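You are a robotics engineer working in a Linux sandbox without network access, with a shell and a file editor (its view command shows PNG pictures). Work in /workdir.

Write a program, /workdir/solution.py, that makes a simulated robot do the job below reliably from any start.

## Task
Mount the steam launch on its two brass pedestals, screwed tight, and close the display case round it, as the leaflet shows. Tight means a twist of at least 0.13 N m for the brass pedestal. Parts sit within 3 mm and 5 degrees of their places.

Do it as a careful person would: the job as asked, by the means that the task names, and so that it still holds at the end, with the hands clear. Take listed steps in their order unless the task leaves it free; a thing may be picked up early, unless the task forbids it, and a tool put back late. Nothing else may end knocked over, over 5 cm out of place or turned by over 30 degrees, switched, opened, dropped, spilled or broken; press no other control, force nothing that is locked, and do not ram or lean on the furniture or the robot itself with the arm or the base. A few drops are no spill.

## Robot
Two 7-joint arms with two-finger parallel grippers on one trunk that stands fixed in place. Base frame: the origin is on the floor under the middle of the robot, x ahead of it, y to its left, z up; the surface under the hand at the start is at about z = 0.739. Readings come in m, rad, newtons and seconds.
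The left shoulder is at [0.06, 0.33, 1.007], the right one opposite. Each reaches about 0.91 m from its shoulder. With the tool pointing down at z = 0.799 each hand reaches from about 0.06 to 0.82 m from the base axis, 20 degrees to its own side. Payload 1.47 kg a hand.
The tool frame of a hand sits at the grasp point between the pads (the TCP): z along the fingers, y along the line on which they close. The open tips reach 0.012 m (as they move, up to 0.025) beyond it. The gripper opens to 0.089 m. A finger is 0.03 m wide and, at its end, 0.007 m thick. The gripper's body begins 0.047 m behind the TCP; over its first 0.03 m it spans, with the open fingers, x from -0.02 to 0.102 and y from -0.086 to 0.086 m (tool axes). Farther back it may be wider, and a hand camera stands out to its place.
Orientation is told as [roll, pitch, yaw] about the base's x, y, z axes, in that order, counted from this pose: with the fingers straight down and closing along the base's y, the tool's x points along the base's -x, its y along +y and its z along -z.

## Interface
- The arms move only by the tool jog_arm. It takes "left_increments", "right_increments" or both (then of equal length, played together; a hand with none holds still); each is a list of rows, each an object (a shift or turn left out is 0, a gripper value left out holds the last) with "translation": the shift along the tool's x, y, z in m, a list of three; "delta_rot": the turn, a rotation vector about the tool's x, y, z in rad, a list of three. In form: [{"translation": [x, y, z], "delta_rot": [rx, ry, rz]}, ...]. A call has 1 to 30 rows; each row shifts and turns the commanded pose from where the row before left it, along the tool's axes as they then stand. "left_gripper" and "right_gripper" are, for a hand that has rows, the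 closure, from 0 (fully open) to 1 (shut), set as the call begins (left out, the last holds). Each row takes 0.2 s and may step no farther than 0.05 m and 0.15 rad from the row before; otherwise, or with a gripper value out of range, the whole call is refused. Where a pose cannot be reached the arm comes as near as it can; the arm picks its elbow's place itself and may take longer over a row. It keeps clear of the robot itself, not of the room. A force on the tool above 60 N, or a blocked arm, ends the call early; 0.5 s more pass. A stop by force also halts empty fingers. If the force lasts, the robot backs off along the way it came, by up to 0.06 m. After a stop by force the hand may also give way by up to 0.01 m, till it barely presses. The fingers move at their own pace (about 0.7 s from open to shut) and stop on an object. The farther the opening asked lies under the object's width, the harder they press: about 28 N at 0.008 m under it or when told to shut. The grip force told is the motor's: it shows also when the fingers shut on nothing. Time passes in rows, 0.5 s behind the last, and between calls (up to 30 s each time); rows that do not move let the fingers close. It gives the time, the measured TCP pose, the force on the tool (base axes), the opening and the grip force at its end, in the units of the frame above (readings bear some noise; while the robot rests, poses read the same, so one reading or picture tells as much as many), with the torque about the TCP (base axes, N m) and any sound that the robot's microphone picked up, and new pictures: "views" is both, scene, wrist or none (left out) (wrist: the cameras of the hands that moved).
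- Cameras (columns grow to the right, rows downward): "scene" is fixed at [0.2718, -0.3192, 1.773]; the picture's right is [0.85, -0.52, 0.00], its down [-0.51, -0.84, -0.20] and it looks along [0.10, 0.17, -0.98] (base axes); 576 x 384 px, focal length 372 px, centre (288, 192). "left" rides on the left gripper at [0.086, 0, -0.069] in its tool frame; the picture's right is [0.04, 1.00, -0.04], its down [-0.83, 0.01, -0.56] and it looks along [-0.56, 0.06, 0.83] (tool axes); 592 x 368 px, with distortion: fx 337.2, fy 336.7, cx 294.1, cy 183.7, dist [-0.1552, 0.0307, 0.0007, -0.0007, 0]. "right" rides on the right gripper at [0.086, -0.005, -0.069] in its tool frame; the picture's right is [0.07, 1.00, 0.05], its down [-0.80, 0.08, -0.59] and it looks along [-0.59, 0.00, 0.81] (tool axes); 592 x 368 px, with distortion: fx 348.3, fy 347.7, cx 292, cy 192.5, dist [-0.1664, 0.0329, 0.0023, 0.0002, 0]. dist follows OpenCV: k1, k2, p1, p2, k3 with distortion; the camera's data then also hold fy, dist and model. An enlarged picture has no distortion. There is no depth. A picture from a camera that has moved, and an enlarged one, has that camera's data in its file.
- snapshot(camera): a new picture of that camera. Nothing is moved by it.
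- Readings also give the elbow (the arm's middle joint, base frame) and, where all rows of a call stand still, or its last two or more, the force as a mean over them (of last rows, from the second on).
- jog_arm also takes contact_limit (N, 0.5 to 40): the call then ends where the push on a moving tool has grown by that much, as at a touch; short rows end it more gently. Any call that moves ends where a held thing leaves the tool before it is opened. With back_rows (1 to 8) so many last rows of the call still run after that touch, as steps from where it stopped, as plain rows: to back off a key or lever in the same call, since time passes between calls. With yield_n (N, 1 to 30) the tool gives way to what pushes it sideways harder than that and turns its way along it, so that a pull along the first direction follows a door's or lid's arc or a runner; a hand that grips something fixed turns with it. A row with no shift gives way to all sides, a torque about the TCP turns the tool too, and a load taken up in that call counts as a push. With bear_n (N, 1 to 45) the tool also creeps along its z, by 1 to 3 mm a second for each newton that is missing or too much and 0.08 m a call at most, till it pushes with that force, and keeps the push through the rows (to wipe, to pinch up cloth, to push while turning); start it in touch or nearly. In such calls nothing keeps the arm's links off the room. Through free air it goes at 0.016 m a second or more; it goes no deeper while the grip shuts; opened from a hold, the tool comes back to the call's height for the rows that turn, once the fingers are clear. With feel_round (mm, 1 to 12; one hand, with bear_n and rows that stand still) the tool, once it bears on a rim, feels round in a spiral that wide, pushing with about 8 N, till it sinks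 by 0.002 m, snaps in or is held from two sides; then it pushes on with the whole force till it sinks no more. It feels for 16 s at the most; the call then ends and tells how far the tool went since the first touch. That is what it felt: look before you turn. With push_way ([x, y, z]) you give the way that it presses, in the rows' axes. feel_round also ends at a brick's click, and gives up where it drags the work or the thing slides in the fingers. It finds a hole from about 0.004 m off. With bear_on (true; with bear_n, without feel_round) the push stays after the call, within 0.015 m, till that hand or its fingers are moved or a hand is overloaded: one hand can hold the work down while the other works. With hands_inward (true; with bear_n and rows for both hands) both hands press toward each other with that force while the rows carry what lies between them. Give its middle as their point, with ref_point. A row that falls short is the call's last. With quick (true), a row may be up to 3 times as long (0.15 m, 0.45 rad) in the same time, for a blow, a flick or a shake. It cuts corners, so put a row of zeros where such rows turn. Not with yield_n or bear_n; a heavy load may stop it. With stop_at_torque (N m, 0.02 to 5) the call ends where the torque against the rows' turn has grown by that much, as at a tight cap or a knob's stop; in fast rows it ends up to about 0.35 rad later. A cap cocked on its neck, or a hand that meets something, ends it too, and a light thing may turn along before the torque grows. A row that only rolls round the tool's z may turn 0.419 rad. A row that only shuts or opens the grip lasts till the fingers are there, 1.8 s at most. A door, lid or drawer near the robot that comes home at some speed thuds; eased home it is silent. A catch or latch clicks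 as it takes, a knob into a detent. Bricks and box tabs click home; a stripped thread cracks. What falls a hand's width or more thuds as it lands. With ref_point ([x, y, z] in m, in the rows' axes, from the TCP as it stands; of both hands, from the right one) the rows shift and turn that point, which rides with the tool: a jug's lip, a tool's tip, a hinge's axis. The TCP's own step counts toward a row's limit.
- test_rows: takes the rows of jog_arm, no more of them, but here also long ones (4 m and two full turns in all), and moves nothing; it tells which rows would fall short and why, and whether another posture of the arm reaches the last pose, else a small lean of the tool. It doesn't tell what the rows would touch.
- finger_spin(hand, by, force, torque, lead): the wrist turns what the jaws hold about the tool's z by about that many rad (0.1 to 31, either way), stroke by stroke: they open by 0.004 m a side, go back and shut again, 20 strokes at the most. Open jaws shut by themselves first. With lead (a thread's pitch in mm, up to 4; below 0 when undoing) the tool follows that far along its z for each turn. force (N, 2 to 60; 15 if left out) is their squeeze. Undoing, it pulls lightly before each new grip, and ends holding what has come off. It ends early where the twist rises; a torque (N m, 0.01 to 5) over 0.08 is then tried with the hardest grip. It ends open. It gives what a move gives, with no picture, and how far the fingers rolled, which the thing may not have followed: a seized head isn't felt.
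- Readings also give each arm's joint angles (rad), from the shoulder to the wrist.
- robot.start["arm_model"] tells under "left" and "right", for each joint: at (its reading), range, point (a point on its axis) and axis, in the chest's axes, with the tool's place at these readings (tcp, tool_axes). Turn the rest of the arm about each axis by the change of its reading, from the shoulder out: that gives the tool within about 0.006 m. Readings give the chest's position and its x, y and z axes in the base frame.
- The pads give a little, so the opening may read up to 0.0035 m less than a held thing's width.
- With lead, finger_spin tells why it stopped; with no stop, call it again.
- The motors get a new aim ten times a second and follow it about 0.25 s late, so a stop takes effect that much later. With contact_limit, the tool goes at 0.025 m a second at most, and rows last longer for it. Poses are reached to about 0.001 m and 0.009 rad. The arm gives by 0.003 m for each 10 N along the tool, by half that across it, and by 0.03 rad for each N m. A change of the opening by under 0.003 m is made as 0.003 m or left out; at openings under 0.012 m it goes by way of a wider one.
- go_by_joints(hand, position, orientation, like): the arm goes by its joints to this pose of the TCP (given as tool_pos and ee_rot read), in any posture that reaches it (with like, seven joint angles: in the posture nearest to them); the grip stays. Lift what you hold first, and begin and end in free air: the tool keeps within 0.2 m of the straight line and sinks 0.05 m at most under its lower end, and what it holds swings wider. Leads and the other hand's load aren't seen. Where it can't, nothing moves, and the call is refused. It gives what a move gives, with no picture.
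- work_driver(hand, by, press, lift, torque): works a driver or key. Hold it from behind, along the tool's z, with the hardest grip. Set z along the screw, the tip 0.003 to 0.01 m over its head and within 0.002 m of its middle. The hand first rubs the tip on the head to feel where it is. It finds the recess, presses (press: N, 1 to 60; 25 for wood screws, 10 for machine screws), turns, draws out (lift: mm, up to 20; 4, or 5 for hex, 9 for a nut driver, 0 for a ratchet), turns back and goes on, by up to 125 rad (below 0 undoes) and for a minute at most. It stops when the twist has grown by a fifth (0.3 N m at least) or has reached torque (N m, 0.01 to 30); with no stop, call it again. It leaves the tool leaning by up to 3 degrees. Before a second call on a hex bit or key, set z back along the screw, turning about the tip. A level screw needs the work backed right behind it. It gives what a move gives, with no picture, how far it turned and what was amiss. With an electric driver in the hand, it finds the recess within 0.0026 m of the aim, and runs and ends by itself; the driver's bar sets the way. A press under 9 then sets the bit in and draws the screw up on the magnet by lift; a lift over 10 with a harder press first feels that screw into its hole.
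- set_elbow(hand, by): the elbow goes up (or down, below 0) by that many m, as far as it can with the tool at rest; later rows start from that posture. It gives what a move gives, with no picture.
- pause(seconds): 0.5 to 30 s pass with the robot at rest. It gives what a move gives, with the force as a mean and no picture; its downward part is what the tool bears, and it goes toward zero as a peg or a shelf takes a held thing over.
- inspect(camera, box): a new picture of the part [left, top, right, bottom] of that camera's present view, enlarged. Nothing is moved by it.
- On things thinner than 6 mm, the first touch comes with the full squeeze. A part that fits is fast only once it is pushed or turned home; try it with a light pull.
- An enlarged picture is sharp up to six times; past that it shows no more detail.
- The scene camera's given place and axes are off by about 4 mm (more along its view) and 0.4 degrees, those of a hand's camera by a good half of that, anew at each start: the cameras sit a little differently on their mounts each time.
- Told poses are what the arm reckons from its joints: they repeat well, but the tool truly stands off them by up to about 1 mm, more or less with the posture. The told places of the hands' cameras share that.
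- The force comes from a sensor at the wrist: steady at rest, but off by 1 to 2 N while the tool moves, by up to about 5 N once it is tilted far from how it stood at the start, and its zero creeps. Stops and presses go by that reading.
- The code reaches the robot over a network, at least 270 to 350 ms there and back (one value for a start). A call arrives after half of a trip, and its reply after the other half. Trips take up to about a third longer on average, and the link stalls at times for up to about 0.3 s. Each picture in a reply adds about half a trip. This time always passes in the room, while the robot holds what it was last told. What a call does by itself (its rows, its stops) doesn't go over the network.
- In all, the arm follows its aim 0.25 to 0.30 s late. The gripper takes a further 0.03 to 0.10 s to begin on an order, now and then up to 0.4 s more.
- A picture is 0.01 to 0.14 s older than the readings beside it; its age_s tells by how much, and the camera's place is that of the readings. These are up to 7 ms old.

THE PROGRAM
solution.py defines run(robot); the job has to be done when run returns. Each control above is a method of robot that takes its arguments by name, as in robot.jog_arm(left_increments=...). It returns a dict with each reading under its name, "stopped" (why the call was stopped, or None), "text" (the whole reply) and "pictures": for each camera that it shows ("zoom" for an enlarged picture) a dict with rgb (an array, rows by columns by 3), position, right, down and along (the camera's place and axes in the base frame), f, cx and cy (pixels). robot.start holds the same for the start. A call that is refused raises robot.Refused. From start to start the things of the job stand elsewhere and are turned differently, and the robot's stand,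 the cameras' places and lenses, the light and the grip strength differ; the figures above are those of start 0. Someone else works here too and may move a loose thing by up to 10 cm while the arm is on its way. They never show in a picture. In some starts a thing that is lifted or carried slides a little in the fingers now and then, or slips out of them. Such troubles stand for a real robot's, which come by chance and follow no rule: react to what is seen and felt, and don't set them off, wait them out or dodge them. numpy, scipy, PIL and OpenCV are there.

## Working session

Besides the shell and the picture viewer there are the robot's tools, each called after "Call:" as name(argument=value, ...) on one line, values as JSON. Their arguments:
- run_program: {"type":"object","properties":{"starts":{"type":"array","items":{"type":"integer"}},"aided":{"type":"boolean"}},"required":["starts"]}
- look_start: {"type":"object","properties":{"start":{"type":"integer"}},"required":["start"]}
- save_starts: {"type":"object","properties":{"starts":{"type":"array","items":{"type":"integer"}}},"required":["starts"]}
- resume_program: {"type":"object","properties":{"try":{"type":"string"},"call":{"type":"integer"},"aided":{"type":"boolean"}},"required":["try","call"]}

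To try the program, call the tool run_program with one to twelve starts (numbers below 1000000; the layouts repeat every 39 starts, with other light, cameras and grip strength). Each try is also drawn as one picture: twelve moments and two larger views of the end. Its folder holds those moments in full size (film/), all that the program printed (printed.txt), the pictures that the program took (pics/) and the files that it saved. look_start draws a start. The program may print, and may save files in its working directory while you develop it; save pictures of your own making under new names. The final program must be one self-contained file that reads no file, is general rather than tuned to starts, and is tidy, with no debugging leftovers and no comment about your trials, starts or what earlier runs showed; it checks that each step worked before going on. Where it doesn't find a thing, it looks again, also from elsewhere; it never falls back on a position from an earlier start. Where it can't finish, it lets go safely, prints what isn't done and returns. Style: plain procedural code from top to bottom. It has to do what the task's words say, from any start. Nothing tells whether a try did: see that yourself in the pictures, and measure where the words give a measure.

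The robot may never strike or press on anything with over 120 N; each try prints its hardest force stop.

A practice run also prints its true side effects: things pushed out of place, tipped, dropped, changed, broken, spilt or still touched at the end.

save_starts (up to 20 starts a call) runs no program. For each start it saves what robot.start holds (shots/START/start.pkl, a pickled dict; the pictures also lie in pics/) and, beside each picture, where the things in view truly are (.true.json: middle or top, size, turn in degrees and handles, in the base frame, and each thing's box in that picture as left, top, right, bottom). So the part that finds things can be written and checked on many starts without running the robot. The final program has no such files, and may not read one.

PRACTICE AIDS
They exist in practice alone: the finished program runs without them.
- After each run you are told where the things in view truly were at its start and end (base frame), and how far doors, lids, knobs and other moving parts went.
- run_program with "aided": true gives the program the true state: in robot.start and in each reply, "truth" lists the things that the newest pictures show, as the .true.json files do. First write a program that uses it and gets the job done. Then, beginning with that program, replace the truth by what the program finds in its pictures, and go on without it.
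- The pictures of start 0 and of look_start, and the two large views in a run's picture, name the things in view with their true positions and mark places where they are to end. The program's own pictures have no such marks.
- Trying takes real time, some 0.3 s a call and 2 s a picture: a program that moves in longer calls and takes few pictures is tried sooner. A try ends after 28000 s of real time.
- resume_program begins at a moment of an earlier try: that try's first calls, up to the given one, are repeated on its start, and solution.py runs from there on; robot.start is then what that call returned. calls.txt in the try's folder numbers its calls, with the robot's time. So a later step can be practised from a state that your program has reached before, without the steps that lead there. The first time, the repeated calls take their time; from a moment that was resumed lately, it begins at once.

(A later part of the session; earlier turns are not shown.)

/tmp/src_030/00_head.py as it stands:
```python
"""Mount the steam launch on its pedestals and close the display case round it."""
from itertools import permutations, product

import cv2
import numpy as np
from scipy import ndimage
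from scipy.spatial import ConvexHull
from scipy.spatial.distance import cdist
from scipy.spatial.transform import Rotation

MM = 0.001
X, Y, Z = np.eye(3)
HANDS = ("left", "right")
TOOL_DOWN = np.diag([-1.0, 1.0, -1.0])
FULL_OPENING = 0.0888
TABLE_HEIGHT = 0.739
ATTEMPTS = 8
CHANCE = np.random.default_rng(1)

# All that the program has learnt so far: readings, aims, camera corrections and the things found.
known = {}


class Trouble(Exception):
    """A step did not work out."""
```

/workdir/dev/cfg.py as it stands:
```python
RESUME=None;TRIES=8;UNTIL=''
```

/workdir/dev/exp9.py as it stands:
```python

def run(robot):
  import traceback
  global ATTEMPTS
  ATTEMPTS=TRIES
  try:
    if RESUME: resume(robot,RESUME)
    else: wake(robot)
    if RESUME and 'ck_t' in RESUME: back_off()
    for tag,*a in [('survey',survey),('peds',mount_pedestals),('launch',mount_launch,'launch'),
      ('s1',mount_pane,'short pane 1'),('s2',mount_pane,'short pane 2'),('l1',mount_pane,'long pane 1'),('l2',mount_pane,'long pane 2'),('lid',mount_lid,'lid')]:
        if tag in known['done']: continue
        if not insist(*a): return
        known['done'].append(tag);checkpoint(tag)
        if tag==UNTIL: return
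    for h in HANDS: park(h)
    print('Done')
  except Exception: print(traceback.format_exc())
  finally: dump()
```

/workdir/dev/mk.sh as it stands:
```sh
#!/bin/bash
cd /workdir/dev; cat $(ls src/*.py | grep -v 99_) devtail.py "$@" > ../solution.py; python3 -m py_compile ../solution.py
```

```bash
cd /workdir/dev && ls && wc -l src/* && cat lg && cat res.sh
```

```text
carries.py
cfg.py
common.py
devtail.py
drops.pkl
ed.py
exp1.py
exp10.py
exp11.py
exp12.py
exp13.py
exp2.py
exp3.py
exp4.py
exp5.py
exp6.py
exp7.py
exp8.py
exp9.py
final.sh
lg
lib.py
lib0.py
m1.py
m2.py
m3.py
m4.py
meas.py
mk.sh
mont.py
moves.py
r
res.sh
shapes0.py
show.py
src
t1.py
t2.py
t3.py
t4.py
t5.py
t6.py
t7.py
t8.py
t9.py
undef.py
    28 src/00_head.py
    79 src/10_geom.py
   194 src/20_arm.py
    67 src/30_solids.py
   159 src/35_things.py
    92 src/40_camera.py
   136 src/45_colour.py
   116 src/50_fit.py
   140 src/55_glass.py
   256 src/60_plan.py
   168 src/65_grips.py
   228 src/70_find.py
   194 src/80_handle.py
    75 src/81_relay.py
   150 src/82_pedestal.py
    87 src/84_case.py
    45 src/90_job.py
    21 src/99_run.py
  2235 total
#!/bin/bash
grep -v "  elbow\|  stroke\|  tight\|checkpoint t${4:+\\|$4}" /workdir/runs/$1/log.txt | awk "\$1>=${2:-0} && \$1<=${3:-9999}" | sed 's/  */ /g;s/\[ /[/g;s/; the commanded.*//;s/np.float64//g' | cut -c1-150
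#!/bin/bash
cd /workdir/dev; if [ "$1" = none ]; then echo "RESUME=None;TRIES=${2:-1};UNTIL='$3'" > cfg.py; else echo "RESUME='$(ls /workdir/runs/$1/ck_$2.pkl)';TRIES=${3:-1};UNTIL='$4'" > cfg.py; grep "checkpoint $2 " -h /workdir/runs/$1/*.txt; fi; ./mk.sh cfg.py exp9.py
```

```bash
cd /workdir/dev && cat src/00_head.py src/10_geom.py src/20_arm.py src/30_solids.py src/35_things.py
```

```text
"""Mount the steam launch on its pedestals and close the display case round it."""
from contextlib import suppress
from itertools import permutations, product

import cv2
import numpy as np
from scipy import ndimage
from scipy.spatial import ConvexHull
from scipy.spatial.distance import cdist
from scipy.spatial.transform import Rotation

MM = 0.001
X, Y, Z = np.eye(3)
HANDS = ("left", "right")
TOOL_DOWN = np.diag([-1.0, 1.0, -1.0])
FULL_OPENING = 0.0888
TABLE_HEIGHT = 0.739
ATTEMPTS = 8
CHANCE = np.random.default_rng(1)

# All that the program has learnt so far: readings, aims, camera corrections and the things found.
known = {}


class Trouble(Exception):
    """A step did not work out."""


# ---------------------------------------------------------------- geometry

def unit(v):
    v = np.asarray(v, float)
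    return v / np.maximum(np.linalg.norm(v, axis=-1, keepdims=True), 1e-12)


def pose(rotation, position):
    out = np.zeros(np.shape(position)[:-1] + (4, 4))
    out[..., :3, :3], out[..., :3, 3], out[..., 3, 3] = rotation, position, 1
    return out


def shift(v):
    return pose(np.eye(3), v)


def raised(frame, height, up=Z):
    return shift(height * up) @ frame


def over(frame, other_frame, up=Z):
    return (frame - other_frame)[:3, 3] @ up


def turn(vector):
    return pose(cv2.Rodrigues(np.array(vector, float))[0], (0, 0, 0))


def turn_about(point, vector):
    return shift(point) @ turn(vector) @ shift(-np.asarray(point))


def nudge(values):
    """Poses from rows of a shift and a rotation vector."""
    values = np.array(values, float)
    rotations = Rotation.from_rotvec(values[..., 3:].reshape(-1, 3)).as_matrix()
    return pose(rotations.reshape(values.shape[:-1] + (3, 3)), values[..., :3])


def inverse(frame):
    return pose(frame[:3, :3].T, -frame[:3, :3].T @ frame[:3, 3])


def carry(frame, points):
    return np.asarray(points) @ frame[:3, :3].T + frame[:3, 3]


def turn_of(frame):
    return Rotation.from_matrix(frame[:3, :3]).as_rotvec()


def heading(v):
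    return np.arctan2(v[1], v[0])


def level(angle):
    return np.array([np.cos(angle), np.sin(angle), 0.0])


def wrap(angle):
    return (angle + np.pi) % (2 * np.pi) - np.pi


def angle_between(a, b):
    return np.arctan2(np.linalg.norm(np.cross(a, b)), np.dot(a, b))


def apart(a, b):
    """Distance and angle between two poses."""
    return np.linalg.norm(a[:3, 3] - b[:3, 3]), np.linalg.norm(turn_of(inverse(a) @ b))


def between(a, b, share):
    out = a @ turn(share * turn_of(inverse(a) @ b))
    out[:3, 3] += share * (b[:3, 3] - a[:3, 3])
    return out


# ---------------------------------------------------------------- the arms

def measure_arm(start, hand):
    """The arm's joints, tool and link lengths with all joints at zero, in the base frame."""
    model = start["arm_model"][hand]
    moved = shift(start["chest position"])
    points, axes = [], []
    for point, axis, at in zip(model["point"], model["axis"], model["at"]):
        points.append(carry(moved, point))
        axes.append(moved[:3, :3] @ unit(axis))
        moved = moved @ turn_about(point, -at * unit(axis))
    tool = moved @ pose(Rotation.from_matrix(np.transpose(model["tool_axes"])).as_matrix(), model["tcp"])
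    return {"points": np.array(points), "axes": np.array(axes), "tool": tool, "range": np.array(model["range"]),
            "upper": points[3] - points[1], "fore": points[5] - points[3], "wrist": tool[:3, 3] - points[5]}


def arm_at(hand, joints):
    """Elbow, wrist and tool pose at these joint angles."""
    arm = known["arm"][hand]
    moved, places = np.eye(4), []
    for point, axis, angle in zip(arm["points"], arm["axes"], joints):
        places.append(carry(moved, point))
        moved = moved @ turn_about(point, angle * axis)
    return places[3], places[5], moved @ arm["tool"]


def postures(hand, tools):
    """For each tool pose, with the elbow up: joint angles, reach to spare, elbow and wrist."""
    arm = known["arm"][hand]
    tools = np.reshape(tools, (-1, 4, 4))
    shoulder = arm["points"][1]
    upper, fore = np.linalg.norm(arm["upper"]), np.linalg.norm(arm["fore"])
    upper_lean, fore_lean = (np.arctan2(arm[link][0], arm[link][2]) for link in ("upper", "fore"))
    along = tools[:, :3, 2]
    heel = tools[:, :3, 3] - arm["wrist"][2] * along - shoulder
    forearm = unit(heel * (1, 1, 0))
    for _ in range(10):
        hinge = unit(np.cross(forearm, along))
        inward = np.cross(hinge, along)
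        wrist = heel - arm["wrist"][0] * inward
        span = np.linalg.norm(wrist, axis=1)
        outward = unit(wrist * (1, 1, 0))
        slope = np.arccos(wrist[:, 2] / span)
        upper_slope = slope - np.arccos(np.clip((upper ** 2 + span ** 2 - fore ** 2) / (2 * upper * span), -1, 1))
        fore_slope = slope + np.arccos(np.clip((fore ** 2 + span ** 2 - upper ** 2) / (2 * fore * span), -1, 1))
        pitch = (fore_slope - fore_lean)[:, None]
        forearm = np.sin(pitch) * outward + np.cos(pitch) * Z
    side = np.cross(Z, outward)

    def signed(a, b, axis):
        return np.arctan2(np.sum(np.cross(a, b) * axis, 1), np.sum(a * b, 1))

    joints = np.stack([np.arctan2(outward[:, 1], outward[:, 0]), upper_slope - upper_lean, 0 * span,
                       pitch[:, 0] - upper_slope + upper_lean, signed(side, hinge, forearm),
                       signed(forearm, along, hinge), signed(-inward, tools[:, :3, 0], along)], 1)
    joints *= np.sign(arm["axes"].sum(1))
    elbow = upper * (np.sin(upper_slope)[:, None] * outward + np.cos(upper_slope)[:, None] * Z)
    return joints, upper + fore - span, elbow + shoulder, wrist + shoulder


def act(control, **arguments):
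    """Call one of the robot's controls and keep track of what is held and mounted."""
    reply = getattr(known["robot"], control)(**arguments)
    known["reading"].update(reply)
    for name, seat in known["mounted"].items():
        known["at"][name] = known["at"]["base"] @ seat
    for hand, (name, grip) in known["held"].items():
        known["at"][name] = tool_pose(hand) @ grip
        if opening(hand) < 0.4 * known["width"]:
            known.update(held={}, aim={arm: tool_pose(arm) for arm in HANDS})
            known["lost"].add(name)
            raise Trouble(f"the {name} slipped out of the fingers")
    return reply


def tool_pose(hand):
    reading = known["reading"]
    return pose(Rotation.from_euler("xyz", reading[hand + "_ee_rot"]).as_matrix() @ TOOL_DOWN,
                reading[hand + "_tool_pos"])


def shoulder_of(hand):
    return known["arm"][hand]["points"][1]


def joints_of(hand):
    return np.array(known["reading"][hand + "_joint angles"])


def opening(hand):
    return known["reading"][hand + "_grip_width"]


def force(hand):
    return np.array(known["reading"][hand + "_contact_force"])


def twist(hand):
    return known["reading"][hand + "_wrist_torque"][2]


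def follow(hand, path, width=None, **options):
    """Send one row for each pose of the path. True if nothing stopped it."""
    if width is not None:
        options[hand + "_gripper"] = float(np.clip(1 - width / FULL_OPENING, 0, 1))
    for first in range(0, len(path), 30):
        rows = []
        for goal in path[first:first + 30]:
            step = inverse(known["aim"][hand]) @ goal
            rows.append({"translation": step[:3, 3].round(7).tolist(), "delta_rot": turn_of(step).round(7).tolist()})
            known["aim"][hand] = goal
        reply = act("jog_arm", **{hand + "_increments": rows}, **options)
        if reply["stopped"] or "out of reach" in reply["text"]:
            known["aim"][hand] = tool_pose(hand)
            return False
    return True


def line(a, b, step=0.04, swing=0.13):
    distance, angle = apart(a, b)
    count = max(1, int(np.ceil(max(distance / step, angle / swing))))
    return [between(a, b, (i + 1) / count) for i in range(count)]


def move(hand, goal, step=0.04, swing=0.13, **options):
    return follow(hand, line(known["aim"][hand], goal, step, swing), **options)


def steady(hand, share):
    """The motors move in small steps, so a single reading tells only roughly where the tool is aimed."""
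    known["aim"][hand] = between(known["aim"][hand], tool_pose(hand), share)


def glide(hand, goal, step=0.03):
    """Go straight to a goal in free air."""
    if not move(hand, goal, step):
        raise Trouble(f"the {hand} hand was stopped on its way")
    steady(hand, 0.4)


def lift(hand, height, step=0.012, up=Z):
    return move(hand, raised(known["aim"][hand], height, up), step)


def press(hand, newtons, idle, most=0.012, up=Z):
    """Push down, by the most at most, till the upward force is that much over its idle reading. True if it is."""
    start = known["aim"][hand]
    while (missing := newtons - force(hand) @ up + idle) > 0 and over(start, known["aim"][hand], up) < most:
        if not lift(hand, -np.clip(0.4 * missing, 1.2, 3) * MM, 0.0015, up):
            raise Trouble(f"the {hand} hand could not press on")
    return missing <= 0


def lower(hand, depth, newtons, step=0.004, up=Z):
    """Go straight down by the depth or till the tool rests on something. True if it went all the way."""
    idle, goal = force(hand) @ up, raised(known["aim"][hand], -depth, up)
    while over(known["aim"][hand], goal, up) > 0 and not move(hand, goal, step, contact_limit=newtons):
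        if "row's line" not in known["reading"]["text"]:
            raise Trouble(f"the {hand} hand was stopped on its way down")
        touch = tool_pose(hand)
        known["aim"][hand] = pose(touch[:3, :3], goal[:3, 3] + over(touch, goal, up) * up)
        if press(hand, newtons, idle, (1.5 + 0.4 * newtons) * MM, up) or over(touch, tool_pose(hand), up) < MM:
            return False
    return True


def relieve(hand):
    """Stop pushing down."""
    if (give := over(tool_pose(hand), known["aim"][hand])) > MM:
        lift(hand, give)


def set_fingers(hand, width):
    follow(hand, [known["aim"][hand]] * 2, width)


def camera_pose(picture):
    axes = np.transpose([picture["right"], picture["down"], picture["along"]])
    return pose(Rotation.from_matrix(axes).as_matrix(), picture["position"])


def wake(robot):
    start = robot.start
    known.clear()
    known.update(robot=robot, reading=dict(start), lens=start["pictures"], size=1.01,
                 at={}, held={}, taken={}, mounted={}, lost=set(), felt={}, parked={},
                 tried=[], failed=[], side={}, via=set(),
                 done=[],  # DEV
                 fix={camera: np.zeros(7) for camera in start["pictures"]},
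                 arm={hand: measure_arm(start, hand) for hand in HANDS})
    known["aim"] = {hand: tool_pose(hand) for hand in HANDS}
    known["mount"] = {hand: inverse(tool_pose(hand)) @ camera_pose(start["pictures"][hand]) for hand in HANDS}


# ---------------------------------------------------------------- shapes

def hull_planes(points):
    return np.unique(ConvexHull(np.reshape(points, (-1, 3))).equations.round(7), axis=0)


def loft(rings, paint, convex=True):
    """A solid through anticlockwise rings of points (mm): its edges, faces and convex pieces."""
    rings = np.array(rings, float) * MM
    ahead = np.roll(rings, -1, 1)
    areas = np.cross(ahead[1:] - rings[:-1], rings[1:] - ahead[:-1]) / 2
    sides = unit(areas)
    caps = [unit(np.cross(rings[i], ahead[i]).sum(0)) * np.ones_like(rings[:1]) for i in (0, -1)]
    faces = np.concatenate([-caps[0], sides, caps[1]])
    round_edges = np.stack([rings, ahead, faces[1:], faces[:-1]], 2).reshape(-1, 4, 3)
    up_edges = np.stack([rings[:-1], rings[1:], np.roll(sides, 1, 1), sides], 2).reshape(-1, 4, 3)
    pieces = [rings] if convex else [rings[i:i + 2] for i in range(len(rings) - 1)]
    return {"rings": rings, "edges": np.concatenate([round_edges, up_edges]), "paint": paint,
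            "pieces": [hull_planes(piece) for piece in pieces]}


def prism(outline, low, high, paint):
    outline = np.array(outline, float)
    if cv2.contourArea(outline.astype(np.float32), True) < 0:
        outline = outline[::-1]
    return loft([[(x, y, z) for x, y in outline] for z in (low, high)], paint)


def block(xs, ys, zs, paint):
    return prism([(xs[0], ys[0]), (xs[1], ys[0]), (xs[1], ys[1]), (xs[0], ys[1])], *zs, paint)


def slab(half_length, half_width, low, high, paint):
    return block((-half_length, half_length), (-half_width, half_width), (low, high), paint)


def turned(x, profile, paint, sides=24, convex=True):
    """A solid of revolution about an upright axis at x; the profile lists (radius, height)."""
    angles = (np.arange(sides) + 0.5) * 2 * np.pi / sides
    return loft([[(x + r * np.cos(a), r * np.sin(a), z) for a in angles] for r, z in profile], paint, convex)


def hidden(eye, points, pieces):
    """Which points lie behind or within one of the convex pieces, as seen from the eye."""
    out = np.zeros(len(points), bool)
    for planes in pieces:
        at_eye = planes[:, :3] @ eye + planes[:, 3] + 0.05 * MM
        slope = (points - eye) @ planes[:, :3].T
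        share = -at_eye / np.where(slope == 0, 1e-12, slope)
        enters = np.where(slope < 0, share, 0).max(1)
        leaves = np.where(slope >= 0, share, 1).min(1)
        out |= np.maximum(enters, 0) < np.minimum(leaves, 1)
    return out


def tip_length(width):
    """How far the finger tips reach beyond the TCP at this opening."""
    return np.sqrt(0.055 ** 2 - (width / 2 - 0.009) ** 2) - 0.0297


def finger_corners(width):
    """The corners of each finger, a little oversize, in the tool's frame."""
    gap, tip = width / 2 / MM - 1.5, tip_length(width) / MM + 2
    return MM * np.array([[(x, side * (gap + y), tip - z) for x in (-18, 18) for y, z in
                           ((0, 0), (10, 0), (22, 25), (48, 55), (48, 80), (0, 80))] for side in (-1, 1)])


# The kit's parts in mm at nominal size; known["size"] scales them all alike.
# Base: x along its length, name plate toward -y. Launch: x toward the bow. z is up and 0 at the bottom.
FLOOR, POST_TOP, POST_X, POST_Y, STUD_X, STUD_TOP = 20.8, 132.7, 127.06, 49.32, 42.6, 30.2
FOOT_RADIUS, FOOT_HEIGHT, PEDESTAL_HEIGHT = 12.35, 10.5, 30.45
KEEL, DECK, BEAM, ROOF, FUNNEL_X = 13.5, 41.2, 45.0, 57.7, 9.45
PANE_LENGTH, PANE_HEIGHT, PANE_THICKNESS = {"short pane": 89.95, "long pane": 245.4}, 110.9, 2.88
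LID_TOP, LID_REBATE, KNOB_RADIUS, KNOB_TOP = 11.2, 6.5, 10.4, 31.3
BOARD_THICKNESS, RACK_DEPTH = 11.5, 10.3
PITCH, FLAT = 0.8 * MM, np.pi / 6
PEDESTALS = {"pedestal 1": 1, "pedestal 2": -1}
RACK = {"long pane 1": (20, 282, 3.7), "long pane 2": (20, 316.5, 3.7),
        "short pane 1": (85.5, 202.5, 3.7), "short pane 2": (85.5, 236.5, 3.7)}
PARTS = (*PEDESTALS, "launch", *RACK, "lid")
WALL = 630


def base_shape():
    half, groove, back = 7.63, 1.67, 3.83
    post = [(half, half), (-half, half), (-half, groove), (-back, groove), (-back, -groove), (-half, -groove),
            (-half, -half), (-groove, -half), (-groove, -back), (groove, -back), (groove, -half), (half, -half)]
    return ([slab(144, 66.3, 0, 8.4, "mahogany"), slab(138.6, 60.6, 8.4, FLOOR, "mahogany")]
            + [prism([(i * (POST_X + x), j * (POST_Y + y)) for x, y in post], FLOOR, POST_TOP, "mahogany")
               for i in (-1, 1) for j in (-1, 1)]
            + [turned(i * STUD_X, [(2.4, FLOOR), (2.4, STUD_TOP - 1.4), (1.45, STUD_TOP)], "steel", 16)
               for i in (-1, 1)])


def pedestal_shape():
    neck = [(8.55, 11.45), (5.68, 15.25), (5.12, 21), (6.17, 25.8), (7.6, 27.5), (7.6, PEDESTAL_HEIGHT)]
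    return [turned(0, [(FOOT_RADIUS, 0), (FOOT_RADIUS, FOOT_HEIGHT), (11.4, 11.45)], "brass", 12),
            turned(0, neck, "brass", convex=False),
            turned(0, [(3.8, PEDESTAL_HEIGHT - 1), (3.8, PEDESTAL_HEIGHT)], "brass", 16)]


def launch_shape():
    along = [-1, -.98, -.93, -.84, -.72, -.55, -.3, 0, .25, .45, .62, .78, .9, .97, 1]
    breadth = [1.7, 6.4, 11.3, 15.65, 18.9, 21.3, 22.4, 22.5, 22.1, 20.65, 17.9, 13.5, 8.35, 3.6, 0.3]
    along, breadth = np.r_[along, along[::-1]], np.r_[np.negative(breadth), breadth[::-1]]
    lines = [np.c_[along * np.where(along < 0, stern, bow), breadth * share, np.full(len(along), z)]
             for stern, bow, share, z in ((73, 82, 0.2, 15.9), (80, 88, 0.62, 20), (87.9, 91.9, 0.86, 27.3),
                                          (95.2, 95.2, 1, DECK))]
    return [loft(lines[:3], "green"), dict(loft(lines[2:], "white"), top="deck"),
            block((-75.8, 79.4), (-3.2, 3.2), (KEEL, 17), "green"),
            block((-62.3, -17.3), (-12.9, 12.9), (DECK, 56.1), "cabin"),
            block((-64.3, -15.25), (-14.45, 14.45), (56.1, ROOF), "white"),
            block((-9, 26.15), (-8.1, 8.1), (DECK, 48.1), "white"),
            block((45.55, 60.4), (-7.25, 7.25), (DECK, 44.4), "mahogany"),
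            turned(FUNNEL_X, [(4.8, 48.1), (4.8, 73), (6.2, 76.8)], "brass", 16, convex=False),
            turned(77.8, [(2, DECK), (2, 47.3)], "brass", 8),
            *(turned(i * STUD_X, [(0.6, 0), (1.6, 2.5), (1.6, KEEL)], "brass", 8) for i in (-1, 1))]


def lid_shape():
    knob = [(8.3, LID_TOP), (8.3, 13), (4, 15.5), (4, 21), (KNOB_RADIUS, 22.6), (KNOB_RADIUS, 29.8), (8.9, KNOB_TOP)]
    bars = [block((-140.2, 140.2), (i * 43.4, i * 62.5), (0, LID_TOP), "mahogany") for i in (-1, 1)]
    bars += [block(xs, (-62.5, 62.5), (0, LID_TOP), "mahogany")
             for xs in ((-140.2, -121.2), (-11.4, 11.4), (121.2, 140.2))]
    return [dict(slab(140.2, 62.5, 0, LID_TOP, "mahogany"), pieces=[bar["pieces"][0] for bar in bars]),
            turned(0, knob, "brass", convex=False),
            *(block((i * 11.4, i * 121.2), (-43.4, 43.4), (LID_TOP - 0.1, LID_TOP + 0.1), "window") for i in (-1, 1))]


def board_shape():
    return [slab(156.4, 369.5, -BOARD_THICKNESS, 0, "felt"), block((-97.5, -75), (0, 112), (0, 20.5), "oak"),
            block((-69, -47), (272, 324), (0, 14), "oak"), block((84, 106), (272, 324), (0, 14), "oak"),
            block((56, 114), (193, 245), (0, 14), "oak")]


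def surroundings_shape():
    """Round the board: the table, the spaces in which the leaflet and the laundry may stand, and the wall."""
    leaflet = [[(x, -340, z), (480, -340, z), (480, 340, z), (x, 340, z)] for x, z in ((170, -12), (275, 260))]
    return [block((-260, 900), (-900, 900), (-60, -BOARD_THICKNESS), "table"), loft(leaflet, "white"),
            block((-100, 600), (395, 900), (-12, 90), "white"),
            block((-1000, 900), (-900, -WALL), (-60, 1200), "wall")]


SURROUNDINGS = surroundings_shape()
SHAPES = {"base": base_shape(), "pedestal": pedestal_shape(), "launch": launch_shape(), "lid": lid_shape(),
          "board": board_shape(),
          **{kind + part: [slab(length / 2, PANE_THICKNESS / 2, low, PANE_HEIGHT, "glass")]
             for kind, length in PANE_LENGTH.items() for part, low in (("", 0), (" rim", PANE_HEIGHT - 0.01))}}


def kind_of(name):
    return name.rstrip(" 12")


def shape_of(name):
    return SHAPES[kind_of(name)]


def corners_of(name):
    return np.concatenate([solid["rings"].reshape(-1, 3) for solid in shape_of(name)]) * known["size"]


def sized(millimetres):
    return np.asarray(millimetres, float) * MM * known["size"]


def spot(frame, millimetres):
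    """A point of a part, given in its nominal mm, in the base frame."""
    return carry(frame, sized(millimetres))


def place(frame, points):
    """Points of a shape, at the parts' present size, in the base frame."""
    return carry(frame, np.asarray(points) * known["size"])


def middle_of(name):
    corners = corners_of(name)
    return carry(known["at"][name], (corners.min(0) + corners.max(0)) / 2)


def things_but(*names, view=None):
    """Shapes and frames of the other things; with a view, what was held is where it was then."""
    frames = {**known["at"], **(view or {}).get("held", {})}
    return [(shape_of(name), frame) for name, frame in frames.items() if name not in names]




def in_base(x, y, z, yaw=0.0):
    return known["at"]["base"] @ shift(sized((x, y, z))) @ turn(yaw * Z)


def launch_goal():
    return in_base(0, 0, FLOOR + PEDESTAL_HEIGHT - KEEL)


def lid_goals():
    return [in_base(0, 0, POST_TOP - LID_REBATE, yaw) for yaw in (0, np.pi)]


def rack_slot(name):
    return known["at"]["board"] @ shift(sized(RACK[name]))


def rack_frames(name):
    """The ways in which a pane can stand in its slot of the rack; a short one also stands on its side."""
    half, height = sized((PANE_LENGTH[kind_of(name)] / 2, PANE_HEIGHT))
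    on_side = [shift(half * Z) @ turn(side * np.pi / 2 * Y) @ shift(-height / 2 * Z) for side in (-1, 1)]
    return [rack_slot(name) @ turn(yaw * Z) @ way for way in [np.eye(4)] + on_side * ("short" in name)
            for yaw in (0, np.pi)]


def slot_frames(name, side):
    """The two ways round in which a pane can stand on that side of the case."""
    if "short" in name:
        return [in_base(side * POST_X, 0, FLOOR, yaw) for yaw in (np.pi / 2, -np.pi / 2)]
    return [in_base(0, side * POST_Y, FLOOR, yaw) for yaw in (0, np.pi)]


def sits_at(name, goal):
    return np.all(np.less(apart(goal, known["at"][name]), (0.0028, 0.05)))


def in_slot(name, side):
    return any(sits_at(name, frame) for frame in slot_frames(name, side))
```

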